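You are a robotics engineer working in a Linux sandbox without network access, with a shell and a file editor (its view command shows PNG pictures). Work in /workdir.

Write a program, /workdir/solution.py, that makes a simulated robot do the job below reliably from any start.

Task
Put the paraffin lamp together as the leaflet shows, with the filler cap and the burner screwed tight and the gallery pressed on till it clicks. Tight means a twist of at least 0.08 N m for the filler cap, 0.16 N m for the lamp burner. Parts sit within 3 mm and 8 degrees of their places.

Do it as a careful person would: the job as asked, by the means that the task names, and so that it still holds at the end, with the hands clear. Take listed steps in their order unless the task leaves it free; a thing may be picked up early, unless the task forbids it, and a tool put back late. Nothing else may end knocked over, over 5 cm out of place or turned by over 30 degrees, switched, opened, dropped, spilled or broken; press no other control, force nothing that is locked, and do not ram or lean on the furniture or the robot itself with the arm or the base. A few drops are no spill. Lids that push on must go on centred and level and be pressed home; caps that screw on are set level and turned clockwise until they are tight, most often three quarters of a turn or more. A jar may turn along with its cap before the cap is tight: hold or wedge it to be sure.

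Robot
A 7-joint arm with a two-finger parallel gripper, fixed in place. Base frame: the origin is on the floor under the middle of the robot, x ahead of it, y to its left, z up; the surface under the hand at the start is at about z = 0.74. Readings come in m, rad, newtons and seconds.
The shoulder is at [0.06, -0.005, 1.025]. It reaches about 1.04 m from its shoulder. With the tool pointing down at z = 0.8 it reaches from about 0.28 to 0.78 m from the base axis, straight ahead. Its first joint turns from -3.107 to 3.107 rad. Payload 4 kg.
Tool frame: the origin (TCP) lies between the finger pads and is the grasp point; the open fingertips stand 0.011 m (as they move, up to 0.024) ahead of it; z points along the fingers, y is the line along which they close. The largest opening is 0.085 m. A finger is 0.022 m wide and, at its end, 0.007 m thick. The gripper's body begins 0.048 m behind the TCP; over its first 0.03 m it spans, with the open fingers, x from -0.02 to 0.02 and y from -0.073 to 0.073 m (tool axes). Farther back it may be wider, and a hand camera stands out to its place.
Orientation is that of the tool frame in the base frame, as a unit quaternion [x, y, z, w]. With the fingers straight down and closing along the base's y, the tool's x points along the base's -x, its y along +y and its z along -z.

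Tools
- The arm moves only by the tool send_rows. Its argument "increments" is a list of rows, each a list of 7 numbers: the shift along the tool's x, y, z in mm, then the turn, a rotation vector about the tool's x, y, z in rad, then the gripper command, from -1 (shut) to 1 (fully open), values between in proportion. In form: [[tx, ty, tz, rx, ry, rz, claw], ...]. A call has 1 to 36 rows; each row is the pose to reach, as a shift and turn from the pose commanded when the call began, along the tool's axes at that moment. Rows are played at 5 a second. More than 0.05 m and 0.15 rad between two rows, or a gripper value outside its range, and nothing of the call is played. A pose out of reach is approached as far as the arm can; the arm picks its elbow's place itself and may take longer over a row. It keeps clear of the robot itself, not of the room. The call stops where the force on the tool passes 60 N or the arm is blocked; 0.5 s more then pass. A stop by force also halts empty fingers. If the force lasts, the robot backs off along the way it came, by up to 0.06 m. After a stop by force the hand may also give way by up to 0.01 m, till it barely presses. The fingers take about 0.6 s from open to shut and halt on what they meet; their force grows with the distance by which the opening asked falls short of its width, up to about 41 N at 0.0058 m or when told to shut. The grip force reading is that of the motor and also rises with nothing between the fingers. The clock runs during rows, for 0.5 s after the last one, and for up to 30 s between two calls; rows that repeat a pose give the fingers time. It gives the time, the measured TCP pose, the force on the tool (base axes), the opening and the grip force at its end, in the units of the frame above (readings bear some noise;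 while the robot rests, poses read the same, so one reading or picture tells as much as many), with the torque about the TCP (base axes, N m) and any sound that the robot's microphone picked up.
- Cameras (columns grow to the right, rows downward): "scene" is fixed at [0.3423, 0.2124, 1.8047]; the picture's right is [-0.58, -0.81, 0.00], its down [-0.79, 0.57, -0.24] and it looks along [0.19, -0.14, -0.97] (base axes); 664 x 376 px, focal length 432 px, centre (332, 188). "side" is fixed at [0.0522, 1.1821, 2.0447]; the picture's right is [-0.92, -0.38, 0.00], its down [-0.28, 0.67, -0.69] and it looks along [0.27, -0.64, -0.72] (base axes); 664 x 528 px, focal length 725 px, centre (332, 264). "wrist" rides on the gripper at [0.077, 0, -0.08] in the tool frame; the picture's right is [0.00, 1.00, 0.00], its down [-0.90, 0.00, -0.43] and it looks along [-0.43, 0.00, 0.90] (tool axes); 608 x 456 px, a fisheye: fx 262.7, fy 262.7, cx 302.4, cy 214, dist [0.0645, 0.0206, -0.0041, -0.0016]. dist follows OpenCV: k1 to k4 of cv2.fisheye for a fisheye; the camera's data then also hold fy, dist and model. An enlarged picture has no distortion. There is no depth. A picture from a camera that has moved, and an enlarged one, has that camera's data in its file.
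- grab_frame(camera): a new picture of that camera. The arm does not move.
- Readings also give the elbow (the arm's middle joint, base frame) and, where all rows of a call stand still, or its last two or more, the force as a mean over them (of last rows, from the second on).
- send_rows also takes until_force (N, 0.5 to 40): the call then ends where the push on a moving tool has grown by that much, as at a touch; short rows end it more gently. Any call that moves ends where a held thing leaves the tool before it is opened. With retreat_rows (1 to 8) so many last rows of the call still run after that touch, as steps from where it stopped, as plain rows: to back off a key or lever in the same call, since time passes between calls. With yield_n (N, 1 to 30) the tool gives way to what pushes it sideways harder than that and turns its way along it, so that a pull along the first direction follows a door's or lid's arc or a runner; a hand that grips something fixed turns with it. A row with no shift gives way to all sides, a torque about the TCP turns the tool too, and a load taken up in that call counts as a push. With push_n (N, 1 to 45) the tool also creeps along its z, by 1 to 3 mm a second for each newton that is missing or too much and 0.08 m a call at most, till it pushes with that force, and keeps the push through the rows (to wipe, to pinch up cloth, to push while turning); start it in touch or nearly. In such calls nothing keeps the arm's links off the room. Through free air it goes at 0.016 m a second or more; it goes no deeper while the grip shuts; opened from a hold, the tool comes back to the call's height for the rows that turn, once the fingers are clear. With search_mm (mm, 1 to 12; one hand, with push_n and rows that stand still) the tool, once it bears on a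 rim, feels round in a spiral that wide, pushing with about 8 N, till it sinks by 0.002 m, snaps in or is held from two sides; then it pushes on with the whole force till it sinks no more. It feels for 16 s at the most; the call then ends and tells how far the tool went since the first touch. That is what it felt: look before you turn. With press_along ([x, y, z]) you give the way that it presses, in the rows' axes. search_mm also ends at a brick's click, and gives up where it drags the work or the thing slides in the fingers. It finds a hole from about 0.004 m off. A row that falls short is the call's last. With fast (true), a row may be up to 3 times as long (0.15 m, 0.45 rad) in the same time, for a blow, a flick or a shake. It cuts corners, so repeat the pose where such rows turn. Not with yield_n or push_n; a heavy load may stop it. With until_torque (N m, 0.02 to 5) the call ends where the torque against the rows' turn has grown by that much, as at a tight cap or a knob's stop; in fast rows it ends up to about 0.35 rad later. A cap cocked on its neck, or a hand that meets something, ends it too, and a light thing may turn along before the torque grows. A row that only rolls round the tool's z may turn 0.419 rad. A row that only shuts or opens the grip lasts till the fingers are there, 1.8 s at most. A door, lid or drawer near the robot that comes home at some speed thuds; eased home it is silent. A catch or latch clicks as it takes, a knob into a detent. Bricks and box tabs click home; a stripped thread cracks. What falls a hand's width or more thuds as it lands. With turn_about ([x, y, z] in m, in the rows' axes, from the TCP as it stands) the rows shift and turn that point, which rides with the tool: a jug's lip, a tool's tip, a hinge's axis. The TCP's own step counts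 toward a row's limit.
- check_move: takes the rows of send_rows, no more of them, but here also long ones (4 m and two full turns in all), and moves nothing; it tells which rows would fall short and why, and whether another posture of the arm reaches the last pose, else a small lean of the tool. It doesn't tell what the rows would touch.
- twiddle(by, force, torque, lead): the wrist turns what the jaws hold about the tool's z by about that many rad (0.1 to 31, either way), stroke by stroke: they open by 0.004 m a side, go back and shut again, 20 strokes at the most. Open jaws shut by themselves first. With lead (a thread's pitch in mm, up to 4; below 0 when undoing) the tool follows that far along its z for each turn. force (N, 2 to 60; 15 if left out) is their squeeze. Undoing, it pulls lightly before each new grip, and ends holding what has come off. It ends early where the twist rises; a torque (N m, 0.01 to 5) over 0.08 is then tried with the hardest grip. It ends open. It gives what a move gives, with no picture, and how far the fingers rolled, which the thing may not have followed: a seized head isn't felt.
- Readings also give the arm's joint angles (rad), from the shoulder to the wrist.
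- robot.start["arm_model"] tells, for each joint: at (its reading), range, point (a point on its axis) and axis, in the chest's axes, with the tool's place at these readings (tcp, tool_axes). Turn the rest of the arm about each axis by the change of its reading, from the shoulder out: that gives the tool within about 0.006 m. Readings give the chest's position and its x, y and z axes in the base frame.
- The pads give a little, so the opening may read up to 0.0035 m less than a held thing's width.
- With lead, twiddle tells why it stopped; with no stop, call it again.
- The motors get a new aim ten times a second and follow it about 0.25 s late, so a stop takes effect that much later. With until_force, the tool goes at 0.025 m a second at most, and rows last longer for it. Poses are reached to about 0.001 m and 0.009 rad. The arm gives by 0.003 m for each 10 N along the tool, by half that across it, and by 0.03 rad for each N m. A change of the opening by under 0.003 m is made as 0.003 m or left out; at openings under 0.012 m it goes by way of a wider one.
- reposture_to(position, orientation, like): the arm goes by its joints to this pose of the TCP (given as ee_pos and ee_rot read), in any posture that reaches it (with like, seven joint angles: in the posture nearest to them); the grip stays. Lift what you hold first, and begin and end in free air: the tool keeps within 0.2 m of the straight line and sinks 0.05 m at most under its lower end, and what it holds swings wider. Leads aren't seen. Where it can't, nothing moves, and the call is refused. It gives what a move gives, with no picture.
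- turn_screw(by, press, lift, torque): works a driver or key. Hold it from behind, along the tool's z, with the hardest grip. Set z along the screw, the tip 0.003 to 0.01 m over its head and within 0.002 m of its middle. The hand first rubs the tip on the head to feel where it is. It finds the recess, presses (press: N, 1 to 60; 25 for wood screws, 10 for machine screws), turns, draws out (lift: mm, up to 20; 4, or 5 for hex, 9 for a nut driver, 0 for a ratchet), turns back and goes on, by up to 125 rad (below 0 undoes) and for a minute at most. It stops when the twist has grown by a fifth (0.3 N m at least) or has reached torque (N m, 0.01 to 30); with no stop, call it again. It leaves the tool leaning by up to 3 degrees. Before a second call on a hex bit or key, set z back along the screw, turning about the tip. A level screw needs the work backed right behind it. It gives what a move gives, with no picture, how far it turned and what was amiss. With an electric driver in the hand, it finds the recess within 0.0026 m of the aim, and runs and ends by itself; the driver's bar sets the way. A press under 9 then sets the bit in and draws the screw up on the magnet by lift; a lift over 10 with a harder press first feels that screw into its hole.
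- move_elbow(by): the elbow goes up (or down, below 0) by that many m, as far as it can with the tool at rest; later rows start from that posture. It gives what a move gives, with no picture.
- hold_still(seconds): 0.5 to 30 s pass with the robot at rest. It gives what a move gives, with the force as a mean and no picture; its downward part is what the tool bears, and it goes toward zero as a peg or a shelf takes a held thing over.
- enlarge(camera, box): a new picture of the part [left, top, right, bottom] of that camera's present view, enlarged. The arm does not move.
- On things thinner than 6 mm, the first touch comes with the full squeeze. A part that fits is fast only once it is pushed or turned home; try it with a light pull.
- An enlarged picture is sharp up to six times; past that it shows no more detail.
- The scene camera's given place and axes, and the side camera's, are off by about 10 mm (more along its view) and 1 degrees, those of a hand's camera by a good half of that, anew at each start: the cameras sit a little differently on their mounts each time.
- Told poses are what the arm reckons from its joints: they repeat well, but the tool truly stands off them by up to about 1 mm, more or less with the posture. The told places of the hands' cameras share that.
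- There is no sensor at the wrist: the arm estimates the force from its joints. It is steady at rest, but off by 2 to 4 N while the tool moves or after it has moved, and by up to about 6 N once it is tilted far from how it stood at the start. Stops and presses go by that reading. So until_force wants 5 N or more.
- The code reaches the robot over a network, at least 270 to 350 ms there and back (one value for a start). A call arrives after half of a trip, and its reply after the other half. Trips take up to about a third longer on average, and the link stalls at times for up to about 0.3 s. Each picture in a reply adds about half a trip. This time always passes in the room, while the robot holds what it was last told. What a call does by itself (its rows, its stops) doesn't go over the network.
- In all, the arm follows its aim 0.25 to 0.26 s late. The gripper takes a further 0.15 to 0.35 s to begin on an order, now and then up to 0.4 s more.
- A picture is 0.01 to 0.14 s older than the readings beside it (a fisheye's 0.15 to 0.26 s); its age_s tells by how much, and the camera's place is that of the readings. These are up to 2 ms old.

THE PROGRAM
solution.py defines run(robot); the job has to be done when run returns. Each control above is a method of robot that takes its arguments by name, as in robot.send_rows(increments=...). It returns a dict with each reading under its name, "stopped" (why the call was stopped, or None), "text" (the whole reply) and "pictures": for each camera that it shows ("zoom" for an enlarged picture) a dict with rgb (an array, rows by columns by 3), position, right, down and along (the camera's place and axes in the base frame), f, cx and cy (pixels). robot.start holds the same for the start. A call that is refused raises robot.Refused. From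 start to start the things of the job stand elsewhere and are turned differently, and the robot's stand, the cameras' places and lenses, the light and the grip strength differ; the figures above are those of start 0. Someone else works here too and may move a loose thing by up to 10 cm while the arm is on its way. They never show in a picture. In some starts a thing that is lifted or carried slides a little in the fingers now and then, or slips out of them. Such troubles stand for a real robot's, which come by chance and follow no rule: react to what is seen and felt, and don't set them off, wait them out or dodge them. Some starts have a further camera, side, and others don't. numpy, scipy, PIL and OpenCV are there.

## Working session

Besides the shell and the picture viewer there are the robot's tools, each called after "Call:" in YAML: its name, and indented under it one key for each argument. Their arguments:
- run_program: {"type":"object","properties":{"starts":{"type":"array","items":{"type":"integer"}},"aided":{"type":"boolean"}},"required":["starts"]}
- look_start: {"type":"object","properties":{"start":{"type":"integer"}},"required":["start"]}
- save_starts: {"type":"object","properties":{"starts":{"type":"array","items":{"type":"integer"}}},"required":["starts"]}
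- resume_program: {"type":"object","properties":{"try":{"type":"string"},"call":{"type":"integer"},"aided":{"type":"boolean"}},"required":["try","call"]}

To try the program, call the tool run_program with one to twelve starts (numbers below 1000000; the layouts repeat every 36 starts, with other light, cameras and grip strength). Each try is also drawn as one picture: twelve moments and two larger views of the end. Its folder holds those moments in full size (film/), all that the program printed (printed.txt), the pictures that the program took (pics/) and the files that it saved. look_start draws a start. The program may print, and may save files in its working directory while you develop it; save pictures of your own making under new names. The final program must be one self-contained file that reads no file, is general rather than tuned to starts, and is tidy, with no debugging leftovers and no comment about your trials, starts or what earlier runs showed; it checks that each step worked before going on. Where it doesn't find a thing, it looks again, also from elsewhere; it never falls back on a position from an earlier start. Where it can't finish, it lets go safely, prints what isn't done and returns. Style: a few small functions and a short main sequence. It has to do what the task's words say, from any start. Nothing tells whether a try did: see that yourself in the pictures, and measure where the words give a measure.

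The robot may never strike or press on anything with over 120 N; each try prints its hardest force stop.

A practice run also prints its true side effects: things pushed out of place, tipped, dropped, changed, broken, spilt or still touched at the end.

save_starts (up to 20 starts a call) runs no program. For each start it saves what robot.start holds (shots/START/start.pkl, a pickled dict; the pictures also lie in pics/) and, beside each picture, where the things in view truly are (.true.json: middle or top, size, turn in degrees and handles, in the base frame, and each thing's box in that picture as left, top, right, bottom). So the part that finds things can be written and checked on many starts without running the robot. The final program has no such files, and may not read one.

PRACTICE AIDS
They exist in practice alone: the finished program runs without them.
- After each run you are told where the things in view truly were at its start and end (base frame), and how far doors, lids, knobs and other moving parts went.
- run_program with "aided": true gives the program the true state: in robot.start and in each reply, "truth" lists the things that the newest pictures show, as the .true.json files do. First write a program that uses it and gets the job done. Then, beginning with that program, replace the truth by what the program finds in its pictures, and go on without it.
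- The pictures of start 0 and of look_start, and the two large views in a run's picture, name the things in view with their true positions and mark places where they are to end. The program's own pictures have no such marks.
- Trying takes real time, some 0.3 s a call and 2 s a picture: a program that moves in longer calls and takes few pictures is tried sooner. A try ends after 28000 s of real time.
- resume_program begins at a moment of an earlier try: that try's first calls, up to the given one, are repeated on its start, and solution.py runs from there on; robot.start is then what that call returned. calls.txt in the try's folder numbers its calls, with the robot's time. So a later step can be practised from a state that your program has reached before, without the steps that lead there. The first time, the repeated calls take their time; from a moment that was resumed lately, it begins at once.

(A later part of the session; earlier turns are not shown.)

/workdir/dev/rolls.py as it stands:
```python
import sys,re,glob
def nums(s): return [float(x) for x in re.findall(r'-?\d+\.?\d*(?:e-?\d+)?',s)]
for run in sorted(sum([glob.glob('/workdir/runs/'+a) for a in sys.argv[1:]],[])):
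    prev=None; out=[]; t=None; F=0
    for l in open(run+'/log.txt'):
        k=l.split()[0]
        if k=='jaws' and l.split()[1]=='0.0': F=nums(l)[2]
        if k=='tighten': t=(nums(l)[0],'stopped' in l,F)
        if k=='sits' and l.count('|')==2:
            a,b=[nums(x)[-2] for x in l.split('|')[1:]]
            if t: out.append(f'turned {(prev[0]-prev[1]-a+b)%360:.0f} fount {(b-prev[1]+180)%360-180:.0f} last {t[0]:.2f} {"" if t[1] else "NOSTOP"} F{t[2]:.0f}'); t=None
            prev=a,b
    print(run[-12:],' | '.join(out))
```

Call:
run_program:
  starts: [36033]
  aided: true

```text
start 36033: the program ran to its end; ended at 886 s after 411 calls; force stops 0; side effects: none; picture: runs/050_start36033/film.png
truly, at the start (base frame, m): green lamp fount middle [0.633, -0.032, 0.804], turned -176.0 degrees; wick sleeve middle [0.726, -0.268, 0.771], turned 84.0 degrees; flame spreader middle [0.647, -0.254, 0.765], turned 84.0 degrees; shade ring middle [0.7, 0.169, 0.749], turned 91.0 degrees; glass chimney middle [0.859, 0.332, 0.805], turned 176.0 degrees; white lamp shade middle [0.583, 0.261, 0.787], turned 91.0 degrees; smoke cap middle [0.567, -0.251, 0.759], turned 84.0 degrees; filler cap middle [0.715, -0.343, 0.751], turned -126.0 degrees; lamp burner middle [0.635, -0.374, 0.769], turned 84.0 degrees; chimney gallery middle [0.555, -0.366, 0.754], turned 174.0 degrees; lamp leaflet middle [0.386, -0.037, 0.873], turned 88.0 degrees
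truly, at the end (base frame, m): green lamp fount middle [0.63, -0.035, 0.804], turned 174.0 degrees; wick sleeve middle [0.631, -0.036, 0.843], turned 106.0 degrees; flame spreader middle [0.631, -0.036, 0.869], turned 104.0 degrees; shade ring middle [0.63, -0.035, 0.85], turned 56.0 degrees; glass chimney middle [0.631, -0.036, 0.927], turned 150.0 degrees; white lamp shade middle [0.63, -0.035, 0.891], turned 61.0 degrees; smoke cap middle [0.63, -0.036, 0.998], turned 107.0 degrees; filler cap middle [0.6, 0.002, 0.824], turned -143.0 degrees; lamp burner middle [0.629, -0.03, 0.842], turned -71.0 degrees; chimney gallery middle [0.63, -0.035, 0.867], turned -153.0 degrees; lamp leaflet middle [0.386, -0.037, 0.873], turned 88.0 degrees; red lamp tray middle [0.642, 0.216, 0.745], turned 91.0 degrees
truly, parts that move: barrel pump handle turns from 0 (shut) to 40 (open) degrees: -0 at the start, -0 to -0 on the way, -0 at the end
The lamp is assembled.
```

```bash
cd /workdir && grep -v '#DBG' dev/main.py > dev/final10.py && cp dev/final10.py solution.py && python3 -m py_compile solution.py && diff dev/final9.py solution.py; grep -v '   move\|   jaws' runs/050_start36033/log.txt | cut -c1-190; python3 dev/rolls.py '050*'
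```

```text
249a250,266
> def reconcile(views, founts):
>     """Correct the camera's mount so that all views agree on where the fount stands.
> 
>     Gives that trim (a shift and a turn), the fount and the largest disagreement that is left.
>     """
>     collar = UP * 0.085
>     rays = [view.axes @ (fount.foot + collar - view.eye) for view, fount in zip(views, founts)]
> 
>     def gaps(x):
>         for view in views:
>             view.correct(x[:6])
>         return np.ravel([view.eye + ray @ view.axes - collar - x[6:] for view, ray in zip(views, rays)])
> 
>     x = least_squares(lambda x: np.r_[gaps(x) / (0.3 * MM), x[:3] / 0.006, x[3:6] / 0.012], np.r_[np.zeros(6), founts[0].foot], x_scale=0.01, loss="soft_l1").x
>     return x[:6], Body(FOUNT, x[6:]), abs(gaps(x)).max()
> 
> 
490c507
<         views, seen = [], []
---
>         views, sightings = [], []
493,494c510,512
<             view = arm.look([fount], 0.02)
<             fount, score = match([view], [fount], (16, 16, 12, 0, 0), step=1.5)
---
>             views.append(arm.look([fount], 0.03))
>             rough = match(views[-1:], [fount], (40, 40, 24, 0, 0), step=2)[0]
>             found, score = match(views[-1:], [rough], (3, 3, 6, 0, 0))
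495a514
>                 self.misses[FOUNT].append((fount.foot, 0.01))
497,507c516,519
<             views.append(view)
<             seen.append(view.axes @ (fount.foot + UP * 0.085 - view.eye))
< 
<         def misfit(x):
<             for view in views:
<                 view.correct(x[:6])
<             gaps = [view.eye + ray @ view.axes - UP * 0.085 - x[6:] for view, ray in zip(views, seen)]
<             return np.r_[np.ravel(gaps) / (0.3 * MM), x[:3] / 0.006, x[3:6] / 0.012]
< 
<         x = least_squares(misfit, np.r_[arm.trim, fount.foot], x_scale=0.01, loss="soft_l1").x
<         if abs(misfit(x)).max() > 6:
---
>             sightings.append(found)
>         fount = reconcile(views, sightings)[1]
>         trim, fount, misfit = reconcile(views, [match([view], [fount], (3, 3, 6, 0, 0))[0] for view in views])
>         if misfit > 2 * MM:
509c521
<         arm.trim, self.lamp = x[:6], x[6:]
---
>         arm.trim, self.lamp = trim, fount.foot
519c531
<         for _ in range(3):
---
>         for _ in range(4):
521,522c533
<             fount = spot(views, FOUNT, TABLE, self.misses[FOUNT])
<             if self.calibrate(fount):
---
>             if self.calibrate(spot(views, FOUNT, TABLE, self.misses[FOUNT])):
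525d535
<             self.misses[FOUNT].append((fount.foot, 0.01))
  spot fount [637.79 -19.36 740.8 ] [1.33 0.73 0.81 0.64]
cal [637.66 -21.42 738.91] [637.68 -21.38 738.98] 0.95
cal [619.   -28.77 740.07] [619.04 -28.78 740.04] 0.97
cal [638.12 -21.62 739.38] [638.12 -21.57 739.51] 0.94
cal [638.96 -42.19 739.61] [638.94 -42.13 739.4 ] 0.96
cal [637.29 -22.49 737.26] [637.3  -22.51 737.23] 0.92
cal [638.76 -22.64 739.41] [638.74 -22.58 739.32] 0.93
cal [635.64 -21.98 742.47] [635.64 -22.   742.35] 0.95
trim [ -7.98   7.09   0.67  -7.91 -17.96   4.23 631.41 -32.32 737.96] res 0.73 | true [0.633, -0.032, 0.804] foot 0.74 yaw -176.0 tilt 0
  neck [-36.18  31.78   0.  ] 0.91
  spot white lamp shade [581.2  260.68 742.28] [1.91 0.9  0.55 0.45]
  spot shade ring [698.9  169.19 743.99] [1.84 0.89 0.82 0.51]
  spot lamp burner [ 635.2  -368.06  741.86] [1.83 1.02 0.97 1.09]
  spot smoke cap [ 566.78 -249.94  741.59] [1.9  1.71 1.09 1.01]
  spot chimney gallery [ 554.66 -363.91  741.33] [1.79 0.94 1.05 0.81]
  spot wick sleeve [ 725.24 -267.11  742.12] [1.88 1.24 0.98 0.72]
  spot flame spreader [ 646.04 -253.56  744.96] [1.84 1.12 0.79 0.58]
  spot filler cap [ 712.86 -341.4   744.96] [1.72 0.67 0.55 0.6 ]
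  spot glass chimney [856.65 331.38 737.58] [0.53 1.18 0.61 0.59 0.47 0.43 0.4  0.7  0.37 0.41 0.46 0.58]
== filler cap 111.0 50.93
  over [ 713.18 -341.81  740.96] 0.98 | true [0.715, -0.343, 0.751] foot 0.744 yaw -126.0 tilt 0
  pose 0.6 0.2 gap 18.89
  hover [ 713.05 -341.9   741.97] 0.84
  last [ 713.14 -342.04  741.97] 0.77 y 0.48 | true [0.715, -0.343, 0.751] foot 0.744 yaw -126.0 tilt 0
  hold top [-0.32 -0.21 14.14] d [-0.24 -0.7   0.05] tilt [-0.37  0.23 -0.07] 0.8 w 23.5 | true [0.545, 0.0, 0.887] foot 0.879 yaw -133.0 tilt 0
  lamp [-0.11 -0.47  0.  ] 0.97 | true [0.633, -0.032, 0.804] foot 0.74 yaw -176.0 tilt 0
  neck [-36.02  31.79   0.  ] 1.0
  LOWER [-0.17  0.19  0.11] True
  hold top [-0.31 -0.18 14.09] d [ 0.01  0.04 -0.05] tilt [-0.14  0.13 -0.03] 0.7 w 23.5 | true [0.597, -0.001, 0.828] foot 0.821 yaw -133.0 tilt 0
  sits [-0.2   0.15 -0.29] top [-0.25  0.16 -0.29] tilt 0.21 0.97 | true [0.597, -0.001, 0.828] foot 0.821 yaw -133.0 tilt 0 | true [0.633, -0.033, 0.804] foot 0.74 yaw -176.0 tilt 0
  TWIDDLE 1.4 yaw -0.7 err [ 0.37 -0.15 -0.55] None
  TWIDDLE 2.79 yaw -0.7 err [ 0.07  0.55 -1.15] None
  TWIDDLE 4.19 yaw -0.7 err [ 0.37 -0.35 -1.75] None
  TWIDDLE 5.58 yaw -0.7 err [ 0.37 -0.35 -2.05] None
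  TWIDDLE 6.98 yaw -0.7 err [ 0.37  0.25 -2.35] None
  TWIDDLE 8.38 yaw -0.7 err [ 0.07  0.45 -3.65] None
  TWIDDLE 9.77 yaw -0.7 err [ 0.27 -0.05 -3.95] None
  TWIDDLE 11.17 yaw -0.7 err [ 0.17  0.25 -4.25] None
  TWIDDLE 12.21 yaw -0.68 err [-0.23  0.35 -4.55] the twist at the wrist rose to the torque asked for
  tighten 0.15 err [ 1.17  0.05 -5.15] [-0.12, -0.05, -0.05] [-0.5, 1.8, 1.3] stopped in row 11: the torque grew by the amount asked; the 
  sits [-0.3   0.78  0.53] top [-0.33  0.98  0.53] tilt 0.77 0.77 | true [0.596, 0.0, 0.824] foot 0.817 yaw -138.0 tilt 0 | true [0.63, -0.035, 0.804] foot 0.74 yaw 178.0 tilt 0
== wick sleeve 316.8 54.27
  over [ 724.64 -267.39  742.63] 0.97 | true [0.726, -0.268, 0.771] foot 0.744 yaw 84.0 tilt 0
  pose 0.0 0.2 gap 56.0
  hover [ 724.88 -267.07  741.27] 0.87
  last [ 725.09 -267.17  741.27] 0.87 y -0.53 | true [0.726, -0.268, 0.771] foot 0.744 yaw 84.0 tilt 0
  hold top [ 3.18 -0.24  3.52] d [0.63 0.38 0.61] tilt [-0.17  0.09 -0.03] 0.93 w 20.8 | true [0.582, -0.031, 0.909] foot 0.881 yaw 110.0 tilt 0
  lamp [-2.89 -2.25  0.  ] 0.81 | true [0.63, -0.035, 0.804] foot 0.74 yaw 178.0 tilt 0
  LOWER [-0.42 -0.27 -0.59] False
  hold top [ 3.25 -0.25  3.39] d [ 0.07 -0.01 -0.13] tilt [-0.21 -0.26 -0.04] 0.78 w 20.8 | true [0.63, -0.035, 0.844] foot 0.816 yaw 110.0 tilt 0
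  sits [ 0.33 -0.58  0.66] top [ 0.7  -0.67  0.66] tilt 0.4 0.87 | true [0.63, -0.036, 0.843] foot 0.816 yaw 110.0 tilt 0 | true [0.63, -0.035, 0.804] foot 0.74 yaw 178.0 tilt 0
== lamp burner 370.1 56.27
  over [ 634.05 -368.27  741.87] 0.93 | true [0.635, -0.374, 0.769] foot 0.744 yaw 84.0 tilt 0
  pose 0.0 0.1 gap 41.28
  hover [ 634.22 -368.23  741.56] 0.88
  last [ 634.04 -368.17  741.56] 0.85 y -0.15 | true [0.635, -0.374, 0.769] foot 0.744 yaw 84.0 tilt 0
  hold top [-0.13 -0.16  9.78] d [ 0.23 -0.01 -0.28] tilt [-0.21 -0.09 -0.02] 0.82 w 30.0 | true [0.566, -0.036, 0.908] foot 0.883 yaw 113.0 tilt 0
  lamp [-0.53 -0.33  0.  ] 0.79 | true [0.63, -0.035, 0.804] foot 0.74 yaw 178.0 tilt 0
  LOWER [ 0.54  0.52 -0.2 ] False
  hold top [-0.13 -0.15  9.76] d [ 0.    0.01 -0.02] tilt [ 0.   -0.04  0.  ] 0.86 w 30.0 | true [0.632, -0.04, 0.847] foot 0.822 yaw 113.0 tilt 0
  sits [ 0.62  0.37 -0.03] top [ 0.51  0.47 -0.03] tilt 0.17 0.91 | true [0.632, -0.04, 0.847] foot 0.822 yaw 113.0 tilt 0 | true [0.629, -0.035, 0.804] foot 0.74 yaw 179.0 tilt 0
  TWIDDLE 2.01 yaw -1.0 err [ 0.11  0.2  -0.82] None
  TWIDDLE 4.01 yaw -1.0 err [ 0.01 -0.5  -1.52] None
  TWIDDLE 6.02 yaw -1.0 err [ 0.31 -0.6  -2.12] None
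  TWIDDLE 8.03 yaw -1.0 err [-0.39  0.2  -3.12] None
  TWIDDLE 10.04 yaw -1.0 err [-0.19 -0.2  -3.52] None
  TWIDDLE 12.04 yaw -1.0 err [-0.09 -0.9  -5.12] None
  TWIDDLE 14.05 yaw -1.0 err [ 0.21 -0.5  -5.12] None
  TWIDDLE 15.5 yaw -0.6 err [-0.19 -0.1  -6.62] the twist at the wrist rose to the torque asked for
  tighten 0.44 err [ 1.91 -0.5  -6.32] [-0.06, -0.14, 0.43] [-1.9, 0.0, 12.2] 
  sits [1.79 0.05 0.79] top [1.4  0.15 0.78] tilt 0.46 0.93 | true [0.629, -0.03, 0.842] foot 0.817 yaw -71.0 tilt 0 | true [0.63, -0.035, 0.804] foot 0.74 yaw 174.0 tilt 0
== flame spreader 549.8 58.61
  over [ 645.68 -254.07  743.71] 1.0 | true [0.647, -0.254, 0.765] foot 0.747 yaw 84.0 tilt 0
  pose 0.0 0.0 gap 42.86
  hover [ 645.59 -254.    745.49] 0.8
  last [ 645.6  -253.91  745.49] 0.8 y -0.28 | true [0.647, -0.254, 0.765] foot 0.747 yaw 84.0 tilt 0
  hold top [-0.56 -0.23 11.78] d [ 0.07  0.05 -0.03] tilt [-0.06 -0.15 -0.  ] 0.75 w 19.2 | true [0.58, -0.033, 0.901] foot 0.883 yaw 103.0 tilt 0
  lamp [1.2 0.  0. ] 0.79 | true [0.63, -0.035, 0.804] foot 0.74 yaw 174.0 tilt 0
  LOWER [-0.04 -0.37  1.06] True
  hold top [-0.48 -0.23 11.72] d [ 0.08 -0.   -0.06] tilt [-0.63 -0.01  0.01] 0.79 w 19.2 | true [0.631, -0.036, 0.87] foot 0.851 yaw 103.0 tilt 0
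  sits [-0.9  -0.36  0.4 ] top [-0.22 -0.17  0.4 ] tilt 1.11 0.91 | true [0.631, -0.036, 0.869] foot 0.851 yaw 104.0 tilt 0 | true [0.63, -0.035, 0.804] foot 0.74 yaw 174.0 tilt 0
== shade ring 599.0 60.37
  over [698.82 167.83 742.94] 0.95 | true [0.7, 0.169, 0.749] foot 0.744 yaw 91.0 tilt 0
  pose 0.28 0.0 gap 41.41
  hover [699.32 168.87 741.57] 0.91
  last [699.32 168.56 741.57] 0.9 y 0.91 | true [0.7, 0.169, 0.749] foot 0.744 yaw 91.0 tilt 0
  hold top [ 4.13 -0.1  11.65] d [ 0.03 -1.1  -0.17] tilt [0.52 0.22 0.  ] 0.86 w 44.0 | true [0.533, -0.027, 0.904] foot 0.898 yaw 56.0 tilt 0
  lamp [0.12 0.05 0.  ] 0.78 | true [0.63, -0.035, 0.804] foot 0.74 yaw 174.0 tilt 0
  LOWER [ 0.09 -0.2   0.14] True
  hold top [ 4.27 -0.13 11.82] d [ 0.15 -0.03  0.16] tilt [ 0.26 -0.03  0.  ] 0.83 w 44.0 | true [0.63, -0.036, 0.851] foot 0.845 yaw 56.0 tilt 0
  sits [-0.09 -0.29  0.04] top [ 0.01 -0.33  0.04] tilt 0.52 0.88 | true [0.63, -0.036, 0.85] foot 0.845 yaw 56.0 tilt 0 | true [0.63, -0.035, 0.804] foot 0.74 yaw 174.0 tilt 0
== chimney gallery 651.8 63.23
  over [ 553.88 -364.68  742.71] 0.95 | true [0.555, -0.366, 0.754] foot 0.744 yaw 174.0 tilt 0
  pose 0.0 0.0 gap 48.49
  hover [ 554.25 -364.82  741.87] 0.91
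  last [ 553.93 -364.9   741.87] 0.78 y 0.34 | true [0.555, -0.366, 0.754] foot 0.744 yaw 174.0 tilt 0
  hold top [ 0.36 -0.14  4.37] d [ 0.17 -0.5  -0.36] tilt [0.48 0.09 0.  ] 0.84 w 52.0 | true [0.564, -0.031, 0.908] foot 0.898 yaw -153.0 tilt 0
  lamp [-0.48 -0.39  0.  ] 0.79 | true [0.63, -0.035, 0.804] foot 0.74 yaw 174.0 tilt 0
  LOWER [0.21 0.13 0.18] True
  hold top [ 0.42 -0.15  4.25] d [ 0.06 -0.   -0.11] tilt [-0.14 -0.05 -0.  ] 0.84 w 52.0 | true [0.63, -0.036, 0.868] foot 0.858 yaw -153.0 tilt 0
  sits [0.28 0.05 0.18] top [0.34 0.05 0.18] tilt 0.18 0.91 | true [0.63, -0.036, 0.868] foot 0.858 yaw -153.0 tilt 0 | true [0.63, -0.035, 0.804] foot 0.74 yaw 174.0 tilt 0
  HEARD ['heard: snap']
  PRESS 21 [-0.27 -0.15  1.49] 40.5 
  sits [0.32 0.38 0.46] top [0.43 0.35 0.46] tilt 0.33 0.93 | true [0.63, -0.035, 0.867] foot 0.857 yaw -153.0 tilt 0 | true [0.63, -0.035, 0.804] foot 0.74 yaw 174.0 tilt 0
== glass chimney 718.3 66.06
  over [858.29 331.62 736.68] 0.73 | true [0.859, 0.332, 0.805] foot 0.74 yaw 176.0 tilt 0
  pose 0.0 0.6 gap 154.54
  hover [858.2  331.33 737.96] 0.68
  last [858.21 331.46 737.96] 0.56 y -0.7 | true [0.859, 0.332, 0.805] foot 0.74 yaw 176.0 tilt 0
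  hold top [10.02 -0.05  1.87] d [-0.2   0.57  0.99] tilt [0.18 0.27 0.12] 0.76 w 36.0 | true [0.565, -0.032, 0.962] foot 0.897 yaw 150.0 tilt 0
  lamp [-0.    0.05  0.  ] 0.9 | true [0.63, -0.035, 0.804] foot 0.74 yaw 174.0 tilt 0
  LOWER [ 1.3  -0.48  0.13] True
  hold top [10.01 -0.02  1.81] d [-0.01  0.03 -0.06] tilt [ 0.04 -0.06  0.03] 0.86 w 36.0 | true [0.63, -0.036, 0.927] foot 0.862 yaw 150.0 tilt 0
  sits [ 0.64 -0.39 -0.24] top [ 1.24 -0.61 -0.25] tilt 0.28 0.89 | true [0.631, -0.036, 0.927] foot 0.862 yaw 150.0 tilt 0 | true [0.63, -0.035, 0.804] foot 0.74 yaw 174.0 tilt 0
== white lamp shade 766.2 69.17
  over [581.99 260.83 741.16] 1.0 | true [0.583, 0.261, 0.787] foot 0.744 yaw 91.0 tilt 0
  pose 0.0 0.8 gap 162.94
  hover [582.17 260.34 741.44] 0.99
  last [582.2  260.63 741.44] 0.93 y -0.0 | true [0.583, 0.261, 0.787] foot 0.744 yaw 91.0 tilt 0
  hold top [-1.02 -0.14 13.98] d [ 0.17 -0.14  0.03] tilt [-0.08  0.31 -0.09] 0.95 w 56.8 | true [0.629, -0.035, 1.047] foot 1.004 yaw 61.0 tilt 0
  lamp [0.11 0.59 0.  ] 0.69 | true [0.63, -0.035, 0.804] foot 0.74 yaw 174.0 tilt 0
  LOWER [ 0.65  0.32 -0.51] False
  hold top [-1.01 -0.14 14.  ] d [0.01 0.   0.02] tilt [ 0.4  -0.16  0.42] 0.99 w 56.8 | true [0.63, -0.035, 0.891] foot 0.848 yaw 61.0 tilt 0
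  sits [ 0.11 -0.52 -0.9 ] top [ 0.19 -0.65 -0.9 ] tilt 0.1 0.99 | true [0.63, -0.035, 0.891] foot 0.848 yaw 61.0 tilt 0 | true [0.63, -0.035, 0.804] foot 0.74 yaw 174.0 tilt 0
== smoke cap 827.8 71.56
  over [ 565.4  -250.82  742.36] 1.0 | true [0.567, -0.251, 0.759] foot 0.744 yaw 84.0 tilt 0
  pose 0.0 0.0 gap 92.15
  hover [ 565.69 -250.75  741.78] 0.96
  last [ 565.83 -250.49  741.78] 0.89 y -1.0 | true [0.567, -0.251, 0.759] foot 0.744 yaw 84.0 tilt 0
  hold top [ 0.96 -0.15 -0.45] d [ 0.53  0.63 -0.78] tilt [0.07 0.1  0.  ] 0.92 w 43.5 | true [0.568, -0.032, 1.018] foot 1.003 yaw 107.0 tilt 1
  lamp [-0.02 -0.15  0.  ] 0.87 | true [0.63, -0.035, 0.804] foot 0.74 yaw 174.0 tilt 0
  chimney top [ 1.19 -0.93 -0.  ] 0.89 | true [0.631, -0.036, 0.927] foot 0.862 yaw 150.0 tilt 0
  LOWER [ 0.78 -0.05  0.1 ] False
  hold top [ 0.92 -0.12 -0.39] d [-0.04  0.03  0.07] tilt [0.02 0.14 0.  ] 0.91 w 43.5 | true [0.63, -0.036, 0.998] foot 0.983 yaw 107.0 tilt 0
  sits [ 0.87 -0.1  -0.07] top [ 0.84  0.02 -0.07] tilt 0.24 0.96 | true [0.63, -0.036, 0.998] foot 0.983 yaw 107.0 tilt 0 | true [0.63, -0.035, 0.804] foot 0.74 yaw 174.0 tilt 0
END 885.7 73.48
0_start36033 turned 359 fount -6 last 0.15  F40 | turned 179 fount -5 last 0.44 NOSTOP F40
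```

View /workdir/runs/050_start36033/film.png

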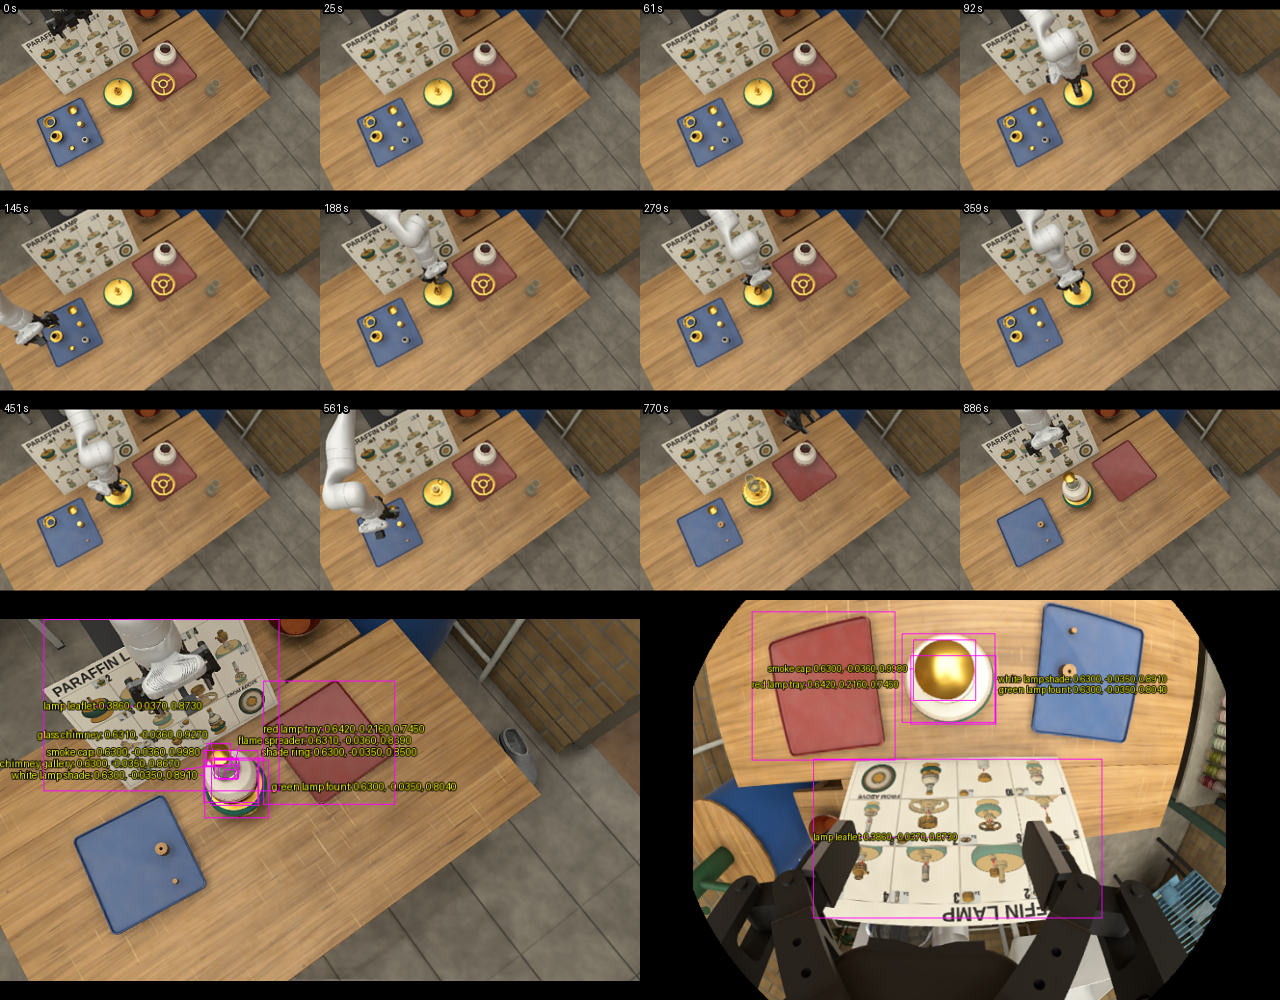

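Call:
run_program:
  starts: [50004,50005,50006,50007,50008,50009,50010,50011,50012,50013,50014,50015]

```text
start 50004: the program ran to its end; ended at 889 s after 422 calls; force stops 0; side effects: none; picture: runs/051_start50004/film.png
truly, at the start (base frame, m): green lamp fount middle [0.634, 0.116, 0.804], turned 79.0 degrees; wick sleeve middle [0.528, 0.292, 0.771], turned -92.0 degrees; flame spreader middle [0.608, 0.284, 0.765], turned -92.0 degrees; shade ring middle [0.542, -0.107, 0.749], turned -90.0 degrees; glass chimney middle [0.534, -0.318, 0.805], turned 160.0 degrees; white lamp shade middle [0.658, -0.201, 0.787], turned -90.0 degrees; smoke cap middle [0.688, 0.286, 0.759], turned -92.0 degrees; filler cap middle [0.407, 0.448, 0.747], turned -57.0 degrees; lamp burner middle [0.613, 0.404, 0.769], turned -92.0 degrees; chimney gallery middle [0.693, 0.401, 0.754], turned -2.0 degrees; blue lamp tray middle [0.611, 0.344, 0.752], turned -92.0 degrees
truly, at the end (base frame, m): green lamp fount middle [0.635, 0.117, 0.804], turned 76.0 degrees; wick sleeve middle [0.636, 0.116, 0.843], turned -114.0 degrees; flame spreader middle [0.636, 0.117, 0.869], turned -111.0 degrees; shade ring middle [0.636, 0.117, 0.85], turned -42.0 degrees; glass chimney middle [0.634, 0.117, 0.927], turned -154.0 degrees; white lamp shade middle [0.636, 0.116, 0.891], turned -64.0 degrees; smoke cap middle [0.635, 0.117, 0.998], turned -106.0 degrees; filler cap middle [0.676, 0.141, 0.824], turned -100.0 degrees; lamp burner middle [0.633, 0.112, 0.842], turned 61.0 degrees; chimney gallery middle [0.635, 0.117, 0.867], turned -24.0 degrees; lamp leaflet middle [0.865, 0.128, 0.873], turned -93.0 degrees; blue lamp tray middle [0.61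, 0.344, 0.752], turned -92.0 degrees; red lamp tray middle [0.6, -0.155, 0.745], turned -90.0 degrees
The lamp is assembled.

start 50005: the program ran to its end; ended at 866 s after 411 calls; force stops 0; side effects: none; picture: runs/051_start50005/film.png
truly, at the start (base frame, m): green lamp fount middle [0.619, -0.121, 0.804], turned -99.0 degrees; wick sleeve middle [0.52, 0.08, 0.771], turned -90.0 degrees; flame spreader middle [0.6, 0.075, 0.765], turned -90.0 degrees; shade ring middle [0.553, -0.305, 0.749], turned -93.0 degrees; glass chimney middle [0.526, -0.439, 0.809], turned -46.0 degrees; white lamp shade middle [0.664, -0.405, 0.787], turned -93.0 degrees; smoke cap middle [0.68, 0.08, 0.759], turned -90.0 degrees; filler cap middle [0.537, 0.23, 0.751], turned -122.0 degrees; lamp burner middle [0.6, 0.195, 0.769], turned -90.0 degrees; chimney gallery middle [0.68, 0.195, 0.754], turned 0.0 degrees; red lamp tray middle [0.609, -0.356, 0.745], turned -93.0 degrees
truly, at the end (base frame, m): green lamp fount middle [0.622, -0.122, 0.804], turned -104.0 degrees; wick sleeve middle [0.622, -0.121, 0.843], turned -115.0 degrees; flame spreader middle [0.622, -0.122, 0.869], turned -110.0 degrees; shade ring middle [0.622, -0.121, 0.85], turned -72.0 degrees; glass chimney middle [0.622, -0.122, 0.927], turned -15.0 degrees; white lamp shade middle [0.622, -0.121, 0.891], turned -71.0 degrees; smoke cap middle [0.621, -0.121, 0.998], turned -110.0 degrees; filler cap middle [0.58, -0.147, 0.824], turned -135.0 degrees; lamp burner middle [0.619, -0.126, 0.842], turned 56.0 degrees; chimney gallery middle [0.622, -0.122, 0.867], turned -29.0 degrees; lamp leaflet middle [0.864, -0.108, 0.873], turned -87.0 degrees; blue lamp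 tray middle [0.601, 0.134, 0.752], turned -90.0 degrees; red lamp tray middle [0.609, -0.356, 0.745], turned -93.0 degrees
The lamp is assembled.

start 50006: the program ran to its end; ended at 888 s after 410 calls; force stops 0; side effects: none; picture: runs/051_start50006/film.png
truly, at the start (base frame, m): green lamp fount middle [0.56, -0.11, 0.804], turned -90.0 degrees; wick sleeve middle [0.52, 0.08, 0.771], turned -90.0 degrees; flame spreader middle [0.6, 0.075, 0.765], turned -90.0 degrees; shade ring middle [0.552, -0.318, 0.749], turned -97.0 degrees; glass chimney middle [0.493, -0.447, 0.809], turned -137.0 degrees; white lamp shade middle [0.656, -0.425, 0.787], turned -97.0 degrees; smoke cap middle [0.68, 0.08, 0.759], turned -90.0 degrees; filler cap middle [0.433, 0.271, 0.747], turned 113.0 degrees; lamp burner middle [0.6, 0.195, 0.769], turned -90.0 degrees; chimney gallery middle [0.68, 0.195, 0.754], turned 0.0 degrees; blue lamp tray middle [0.6, 0.135, 0.752], turned -90.0 degrees
truly, at the end (base frame, m): green lamp fount middle [0.561, -0.111, 0.804], turned -93.0 degrees; wick sleeve middle [0.562, -0.111, 0.843], turned -114.0 degrees; flame spreader middle [0.562, -0.111, 0.869], turned -111.0 degrees; shade ring middle [0.561, -0.111, 0.85], turned -72.0 degrees; glass chimney middle [0.561, -0.111, 0.927], turned -109.0 degrees; white lamp shade middle [0.562, -0.11, 0.891], turned -70.0 degrees; smoke cap middle [0.561, -0.11, 0.998], turned -113.0 degrees; filler cap middle [0.525, -0.143, 0.824], turned 79.0 degrees; lamp burner middle [0.559, -0.115, 0.842], turned 60.0 degrees; chimney gallery middle [0.561, -0.111, 0.867], turned -30.0 degrees; blue lamp tray middle [0.6, 0.135, 0.752], turned -90.0 degrees
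The lamp is assembled.

start 50007: the program ran to its end; ended at 880 s after 412 calls; force stops 0; side effects: none; picture: runs/051_start50007/film.png
truly, at the start (base frame, m): green lamp fount middle [0.63, 0.129, 0.804], turned -89.0 degrees; wick sleeve middle [0.73, -0.08, 0.771], turned 90.0 degrees; flame spreader middle [0.65, -0.075, 0.765], turned 90.0 degrees; shade ring middle [0.708, 0.307, 0.749], turned 90.0 degrees; glass chimney middle [0.704, 0.437, 0.809], turned -45.0 degrees; white lamp shade middle [0.592, 0.401, 0.787], turned 90.0 degrees; smoke cap middle [0.57, -0.08, 0.759], turned 90.0 degrees; filler cap middle [0.767, -0.297, 0.747], turned -20.0 degrees; lamp burner middle [0.65, -0.196, 0.769], turned 90.0 degrees; chimney gallery middle [0.57, -0.195, 0.754], turned 180.0 degrees; lamp leaflet middle [0.392, 0.099, 0.873], turned 95.0 degrees
truly, at the end (base frame, m): green lamp fount middle [0.63, 0.129, 0.804], turned -95.0 degrees; wick sleeve middle [0.631, 0.129, 0.843], turned 104.0 degrees; flame spreader middle [0.631, 0.129, 0.869], turned 110.0 degrees; shade ring middle [0.631, 0.129, 0.85], turned 72.0 degrees; glass chimney middle [0.631, 0.129, 0.927], turned -67.0 degrees; white lamp shade middle [0.632, 0.128, 0.891], turned 65.0 degrees; smoke cap middle [0.631, 0.129, 0.998], turned 112.0 degrees; filler cap middle [0.593, 0.098, 0.824], turned 8.0 degrees; lamp burner middle [0.628, 0.134, 0.842], turned -68.0 degrees; chimney gallery middle [0.63, 0.129, 0.867], turned -148.0 degrees; lamp leaflet middle [0.392, 0.099, 0.873], turned 95.0 degrees; blue lamp tray middle [0.65, -0.135, 0.752], turned 90.0 degrees; red lamp tray middle [0.65, 0.355, 0.745], turned 90.0 degrees
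The lamp is assembled.

start 50008: the program ran to its end; ended at 958 s after 463 calls; force stops 0; side effects: none; picture: runs/051_start50008/film.png
truly, at the start (base frame, m): green lamp fount middle [0.684, -0.067, 0.804], turned -108.0 degrees; wick sleeve middle [0.57, 0.13, 0.771], turned -90.0 degrees; flame spreader middle [0.65, 0.125, 0.765], turned -90.0 degrees; shade ring middle [0.603, -0.274, 0.749], turned -102.0 degrees; glass chimney middle [0.542, -0.45, 0.805], turned -2.0 degrees; white lamp shade middle [0.697, -0.391, 0.787], turned -102.0 degrees; smoke cap middle [0.73, 0.13, 0.759], turned -90.0 degrees; filler cap middle [0.472, 0.291, 0.747], turned 115.0 degrees; lamp burner middle [0.65, 0.245, 0.769], turned -90.0 degrees; chimney gallery middle [0.73, 0.245, 0.754], turned 0.0 degrees
truly, at the end (base frame, m): green lamp fount middle [0.684, -0.068, 0.804], turned -110.0 degrees; wick sleeve middle [0.684, -0.068, 0.843], turned -112.0 degrees; flame spreader middle [0.684, -0.068, 0.869], turned -108.0 degrees; shade ring middle [0.684, -0.068, 0.85], turned -66.0 degrees; glass chimney middle [0.684, -0.068, 0.927], turned 34.0 degrees; white lamp shade middle [0.684, -0.068, 0.891], turned -77.0 degrees; smoke cap middle [0.683, -0.068, 0.998], turned -107.0 degrees; filler cap middle [0.64, -0.088, 0.824], turned 68.0 degrees; lamp burner middle [0.679, -0.069, 0.842], turned 10.0 degrees; chimney gallery middle [0.684, -0.068, 0.867], turned -26.0 degrees; lamp leaflet middle [0.921, 0.042, 0.873], turned -86.0 degrees; blue lamp tray middle [0.65, 0.185, 0.752], turned -90.0 degrees
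The lamp is assembled.

start 50009: the program ran to its end; ended at 444 s after 260 calls; force stops 0; side effects: none; picture: runs/051_start50009/film.png
truly, at the start (base frame, m): green lamp fount middle [0.685, -0.06, 0.804], turned 154.0 degrees; wick sleeve middle [0.581, 0.132, 0.771], turned -90.0 degrees; flame spreader middle [0.661, 0.128, 0.765], turned -90.0 degrees; shade ring middle [0.6, -0.28, 0.749], turned -88.0 degrees; glass chimney middle [0.597, -0.387, 0.809], turned 105.0 degrees; white lamp shade middle [0.719, -0.37, 0.787], turned -88.0 degrees; smoke cap middle [0.741, 0.133, 0.759], turned -90.0 degrees; filler cap middle [0.475, 0.299, 0.747], turned 31.0 degrees; lamp burner middle [0.661, 0.248, 0.769], turned -90.0 degrees; chimney gallery middle [0.741, 0.248, 0.754], turned 0.0 degrees
truly, at the end (base frame, m): green lamp fount middle [0.685, -0.06, 0.804], turned 154.0 degrees; wick sleeve middle [0.581, 0.132, 0.771], turned -90.0 degrees; flame spreader middle [0.661, 0.128, 0.765], turned -90.0 degrees; shade ring middle [0.6, -0.28, 0.749], turned -88.0 degrees; glass chimney middle [0.597, -0.387, 0.809], turned 105.0 degrees; white lamp shade middle [0.719, -0.37, 0.787], turned -88.0 degrees; smoke cap middle [0.741, 0.133, 0.759], turned -90.0 degrees; filler cap middle [0.475, 0.299, 0.747], turned 31.0 degrees; lamp burner middle [0.661, 0.248, 0.769], turned -90.0 degrees; chimney gallery middle [0.741, 0.248, 0.754], turned 0.0 degrees; blue lamp tray middle [0.661, 0.188, 0.752], turned -90.0 degrees; red lamp tray middle [0.659, -0.326, 0.745], turned -88.0 degrees; lamp leaflet middle [0.925, 0.013, 0.873], turned -87.0 degrees
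Not done: filler cap, wick sleeve, lamp burner, flame spreader, shade ring, chimney gallery, glass chimney, white lamp shade, smoke cap

start 50010: the program ran to its end; ended at 1031 s after 507 calls; force stops 0; side effects: none; picture: runs/051_start50010/film.png
truly, at the start (base frame, m): green lamp fount middle [0.69, 0.11, 0.804], turned 90.0 degrees; wick sleeve middle [0.725, -0.109, 0.771], turned 89.0 degrees; flame spreader middle [0.645, -0.103, 0.765], turned 89.0 degrees; shade ring middle [0.708, 0.3, 0.749], turned 99.0 degrees; glass chimney middle [0.804, 0.455, 0.805], turned 77.0 degrees; white lamp shade middle [0.579, 0.375, 0.787], turned 99.0 degrees; smoke cap middle [0.565, -0.107, 0.759], turned 89.0 degrees; filler cap middle [0.851, -0.264, 0.747], turned -160.0 degrees; lamp burner middle [0.643, -0.223, 0.769], turned 89.0 degrees; chimney gallery middle [0.563, -0.222, 0.754], turned 179.0 degrees; lamp leaflet middle [0.376, 0.1, 0.873], turned 93.0 degrees
truly, at the end (base frame, m): green lamp fount middle [0.69, 0.11, 0.804], turned 90.0 degrees; wick sleeve middle [0.69, 0.111, 0.843], turned 124.0 degrees; flame spreader middle [0.69, 0.111, 0.869], turned 109.0 degrees; shade ring middle [0.689, 0.11, 0.85], turned 65.0 degrees; glass chimney middle [0.69, 0.11, 0.927], turned 55.0 degrees; white lamp shade middle [0.69, 0.11, 0.891], turned 73.0 degrees; smoke cap middle [0.689, 0.11, 0.998], turned 111.0 degrees; filler cap middle [0.724, 0.144, 0.824], turned -107.0 degrees; lamp burner middle [0.687, 0.115, 0.842], turned -63.0 degrees; chimney gallery middle [0.69, 0.11, 0.867], turned -148.0 degrees; lamp leaflet middle [0.376, 0.1, 0.873], turned 93.0 degrees; red lamp tray middle [0.643, 0.339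, 0.745], turned 99.0 degrees; blue lamp tray middle [0.644, -0.163, 0.752], turned 89.0 degrees
truly, parts that move: barrel pump handle turns from 0 (shut) to 40 (open) degrees: -0 at the start, -0 to -0 on the way, -0 at the end
The lamp is assembled.

start 50011: the program ran to its end; ended at 957 s after 463 calls; force stops 0; side effects: none; picture: runs/051_start50011/film.png
truly, at the start (base frame, m): green lamp fount middle [0.608, 0.051, 0.804], turned -109.0 degrees; wick sleeve middle [0.711, -0.135, 0.771], turned 92.0 degrees; flame spreader middle [0.631, -0.132, 0.765], turned 92.0 degrees; shade ring middle [0.703, 0.26, 0.749], turned 75.0 degrees; glass chimney middle [0.796, 0.47, 0.805], turned 58.0 degrees; white lamp shade middle [0.614, 0.38, 0.787], turned 75.0 degrees; smoke cap middle [0.552, -0.139, 0.759], turned 92.0 degrees; filler cap middle [0.846, -0.308, 0.747], turned -87.0 degrees; lamp burner middle [0.635, -0.252, 0.769], turned 92.0 degrees; chimney gallery middle [0.555, -0.254, 0.754], turned -178.0 degrees; lamp leaflet middle [0.372, 0.048, 0.873], turned 92.0 degrees; blue lamp tray middle [0.633, -0.192, 0.752], turned 92.0 degrees
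truly, at the end (base frame, m): green lamp fount middle [0.609, 0.048, 0.804], turned -115.0 degrees; wick sleeve middle [0.61, 0.049, 0.843], turned 109.0 degrees; flame spreader middle [0.61, 0.048, 0.869], turned 109.0 degrees; shade ring middle [0.609, 0.048, 0.85], turned 65.0 degrees; glass chimney middle [0.61, 0.048, 0.927], turned 30.0 degrees; white lamp shade middle [0.61, 0.048, 0.891], turned 46.0 degrees; smoke cap middle [0.609, 0.048, 0.998], turned 110.0 degrees; filler cap middle [0.564, 0.032, 0.824], turned -67.0 degrees; lamp burner middle [0.607, 0.053, 0.842], turned -61.0 degrees; chimney gallery middle [0.609, 0.048, 0.867], turned -146.0 degrees; lamp leaflet middle [0.372, 0.048, 0.873], turned 92.0 degrees; blue lamp tray middle [0.633, -0.192, 0.752], turned 92.0 degrees
truly, parts that move: barrel pump handle turns from 0 (shut) to 40 (open) degrees: -0 at the start, -0 to -0 on the way, -0 at the end
The lamp is assembled.

start 50012: the program ran to its end; ended at 895 s after 410 calls; force stops 0; side effects: none; picture: runs/051_start50012/film.png
truly, at the start (base frame, m): green lamp fount middle [0.608, 0.075, 0.804], turned -138.0 degrees; wick sleeve middle [0.725, -0.136, 0.771], turned 88.0 degrees; flame spreader middle [0.645, -0.129, 0.765], turned 88.0 degrees; shade ring middle [0.716, 0.291, 0.749], turned 77.0 degrees; glass chimney middle [0.756, 0.389, 0.809], turned 55.0 degrees; white lamp shade middle [0.624, 0.408, 0.787], turned 77.0 degrees; smoke cap middle [0.565, -0.131, 0.759], turned 88.0 degrees; filler cap middle [0.709, -0.273, 0.751], turned 87.0 degrees; lamp burner middle [0.642, -0.249, 0.769], turned 88.0 degrees; chimney gallery middle [0.562, -0.246, 0.754], turned 178.0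 degrees
truly, at the end (base frame, m): green lamp fount middle [0.607, 0.072, 0.804], turned -143.0 degrees; wick sleeve middle [0.607, 0.071, 0.843], turned 107.0 degrees; flame spreader middle [0.607, 0.071, 0.869], turned 108.0 degrees; shade ring middle [0.606, 0.072, 0.85], turned 71.0 degrees; glass chimney middle [0.607, 0.072, 0.927], turned 33.0 degrees; white lamp shade middle [0.607, 0.072, 0.891], turned 49.0 degrees; smoke cap middle [0.606, 0.072, 0.998], turned 110.0 degrees; filler cap middle [0.559, 0.078, 0.824], turned 113.0 degrees; lamp burner middle [0.605, 0.076, 0.842], turned -65.0 degrees; chimney gallery middle [0.607, 0.072, 0.867], turned -149.0 degrees; lamp leaflet middle [0.393, 0.085, 0.873], turned 90.0 degrees
The lamp is assembled.

start 50013: the program ran to its end; ended at 879 s after 410 calls; force stops 0; side effects: none; picture: runs/051_start50013/film.png
truly, at the start (base frame, m): green lamp fount middle [0.61, -0.06, 0.804], turned -90.0 degrees; wick sleeve middle [0.57, 0.13, 0.771], turned -90.0 degrees; flame spreader middle [0.65, 0.125, 0.765], turned -90.0 degrees; shade ring middle [0.59, -0.252, 0.749], turned -97.0 degrees; glass chimney middle [0.539, -0.467, 0.805], turned -48.0 degrees; white lamp shade middle [0.694, -0.359, 0.787], turned -97.0 degrees; smoke cap middle [0.73, 0.13, 0.759], turned -90.0 degrees; filler cap middle [0.548, 0.345, 0.747], turned 106.0 degrees; lamp burner middle [0.65, 0.245, 0.769], turned -90.0 degrees; chimney gallery middle [0.73, 0.245, 0.754], turned 0.0 degrees; blue lamp tray middle [0.65, 0.185, 0.752], turned -90.0 degrees
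truly, at the end (base frame, m): green lamp fount middle [0.611, -0.06, 0.804], turned -93.0 degrees; wick sleeve middle [0.611, -0.06, 0.843], turned -113.0 degrees; flame spreader middle [0.612, -0.06, 0.869], turned -108.0 degrees; shade ring middle [0.611, -0.06, 0.85], turned -66.0 degrees; glass chimney middle [0.61, -0.06, 0.927], turned -10.0 degrees; white lamp shade middle [0.612, -0.06, 0.891], turned -74.0 degrees; smoke cap middle [0.61, -0.06, 0.998], turned -107.0 degrees; filler cap middle [0.575, -0.092, 0.824], turned 70.0 degrees; lamp burner middle [0.608, -0.065, 0.842], turned 59.0 degrees; chimney gallery middle [0.611, -0.06, 0.867], turned -26.0 degrees; blue lamp tray middle [0.65, 0.185, 0.752], turned -90.0 degrees
The lamp is assembled.

start 50014: the program ran to its end; ended at 914 s after 411 calls; force stops 0; side effects: none; picture: runs/051_start50014/film.png
truly, at the start (base frame, m): green lamp fount middle [0.603, 0.087, 0.804], turned -173.0 degrees; wick sleeve middle [0.73, -0.08, 0.771], turned 90.0 degrees; flame spreader middle [0.65, -0.075, 0.765], turned 90.0 degrees; shade ring middle [0.699, 0.338, 0.749], turned 80.0 degrees; glass chimney middle [0.732, 0.45, 0.809], turned 80.0 degrees; white lamp shade middle [0.602, 0.451, 0.787], turned 80.0 degrees; smoke cap middle [0.57, -0.08, 0.759], turned 90.0 degrees; filler cap middle [0.755, -0.294, 0.747], turned -31.0 degrees; lamp burner middle [0.65, -0.195, 0.769], turned 90.0 degrees; chimney gallery middle [0.57, -0.195, 0.754], turned -180.0 degrees; lamp leaflet middle [0.375, 0.094, 0.873], turned 92.0 degrees
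truly, at the end (base frame, m): green lamp fount middle [0.602, 0.086, 0.804], turned -177.0 degrees; wick sleeve middle [0.602, 0.086, 0.843], turned 106.0 degrees; flame spreader middle [0.602, 0.086, 0.869], turned 107.0 degrees; shade ring middle [0.602, 0.086, 0.85], turned 69.0 degrees; glass chimney middle [0.602, 0.085, 0.927], turned 55.0 degrees; white lamp shade middle [0.603, 0.085, 0.891], turned 49.0 degrees; smoke cap middle [0.602, 0.085, 0.998], turned 109.0 degrees; filler cap middle [0.566, 0.117, 0.824], turned -11.0 degrees; lamp burner middle [0.599, 0.09, 0.842], turned -64.0 degrees; chimney gallery middle [0.602, 0.086, 0.867], turned -151.0 degrees; lamp leaflet middle [0.375, 0.094, 0.873], turned 92.0 degrees; blue lamp tray middle [0.65, -0.135, 0.752], turned 90.0 degrees
The lamp is assembled.

start 50015: the program ran to its end; ended at 976 s after 463 calls; force stops 0; side effects: none; picture: runs/051_start50015/film.png
truly, at the start (base frame, m): green lamp fount middle [0.56, -0.11, 0.804], turned -90.0 degrees; wick sleeve middle [0.52, 0.08, 0.771], turned -90.0 degrees; flame spreader middle [0.6, 0.075, 0.765], turned -90.0 degrees; shade ring middle [0.542, -0.307, 0.749], turned -90.0 degrees; glass chimney middle [0.417, -0.514, 0.805], turned 21.0 degrees; white lamp shade middle [0.658, -0.401, 0.787], turned -90.0 degrees; smoke cap middle [0.68, 0.08, 0.759], turned -90.0 degrees; filler cap middle [0.421, 0.276, 0.747], turned 34.0 degrees; lamp burner middle [0.6, 0.195, 0.769], turned -90.0 degrees; chimney gallery middle [0.68, 0.195, 0.754], turned 0.0 degrees; blue lamp tray middle [0.6, 0.135, 0.752], turned -90.0 degrees
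truly, at the end (base frame, m): green lamp fount middle [0.56, -0.11, 0.804], turned -91.0 degrees; wick sleeve middle [0.56, -0.11, 0.843], turned -114.0 degrees; flame spreader middle [0.56, -0.109, 0.869], turned -111.0 degrees; shade ring middle [0.559, -0.11, 0.85], turned -73.0 degrees; glass chimney middle [0.559, -0.111, 0.927], turned 64.0 degrees; white lamp shade middle [0.56, -0.11, 0.891], turned -69.0 degrees; smoke cap middle [0.559, -0.11, 0.998], turned -110.0 degrees; filler cap middle [0.525, -0.143, 0.824], turned 4.0 degrees; lamp burner middle [0.557, -0.115, 0.842], turned 63.0 degrees; chimney gallery middle [0.56, -0.11, 0.867], turned -29.0 degrees; blue lamp tray middle [0.6, 0.135, 0.752], turned -90.0 degrees
The lamp is assembled.
```

```bash
cd /workdir && cp dev/main.py solution.py && python3 - <<'E'
from PIL import Image
import glob
fs=sorted(glob.glob('runs/051_start50009/pics/*zoom.png'))
print(len(fs), [f[-12:-9] for f in fs])
W=Image.new('RGB',(7*230,4*230))
for i,f in enumerate(fs[:28]):
    im=Image.open(f)
    im.thumbnail((230,230)); W.paste(im,(i%7*230,i//7*230))
W.save('v/z50009.png')
E
```

```text
28 ['058', '062', '066', '070', '074', '078', '081', '136', '139', '143', '146', '150', '153', '157', '208', '211', '215', '218', '221', '225', '228', '277', '281', '284', '287', '291', '294', '297']
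```

Call:
run_program:
  starts: [50009]
  aided: true

```text
start 50009: the program ran to its end; ended at 963 s after 474 calls; force stops 0; side effects: none; picture: runs/052_start50009/film.png
truly, at the start (base frame, m): green lamp fount middle [0.685, -0.06, 0.804], turned 154.0 degrees; wick sleeve middle [0.581, 0.132, 0.771], turned -90.0 degrees; flame spreader middle [0.661, 0.128, 0.765], turned -90.0 degrees; shade ring middle [0.6, -0.28, 0.749], turned -88.0 degrees; glass chimney middle [0.597, -0.387, 0.809], turned 105.0 degrees; white lamp shade middle [0.719, -0.37, 0.787], turned -88.0 degrees; smoke cap middle [0.741, 0.133, 0.759], turned -90.0 degrees; filler cap middle [0.475, 0.299, 0.747], turned 31.0 degrees; lamp burner middle [0.661, 0.248, 0.769], turned -90.0 degrees; chimney gallery middle [0.741, 0.248, 0.754], turned 0.0 degrees
truly, at the end (base frame, m): green lamp fount middle [0.68, -0.06, 0.804], turned 150.0 degrees; wick sleeve middle [0.681, -0.06, 0.843], turned -110.0 degrees; flame spreader middle [0.681, -0.06, 0.869], turned -107.0 degrees; shade ring middle [0.681, -0.06, 0.85], turned -65.0 degrees; glass chimney middle [0.681, -0.06, 0.927], turned 134.0 degrees; white lamp shade middle [0.682, -0.059, 0.891], turned -64.0 degrees; smoke cap middle [0.681, -0.06, 0.998], turned -106.0 degrees; filler cap middle [0.668, -0.013, 0.825], turned -34.0 degrees; lamp burner middle [0.678, -0.064, 0.842], turned 64.0 degrees; chimney gallery middle [0.68, -0.06, 0.867], turned -24.0 degrees; lamp leaflet middle [0.925, 0.013, 0.873], turned -87.0 degrees; blue lamp tray middle [0.661, 0.188, 0.752], turned -90.0 degrees
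The lamp is assembled.
```

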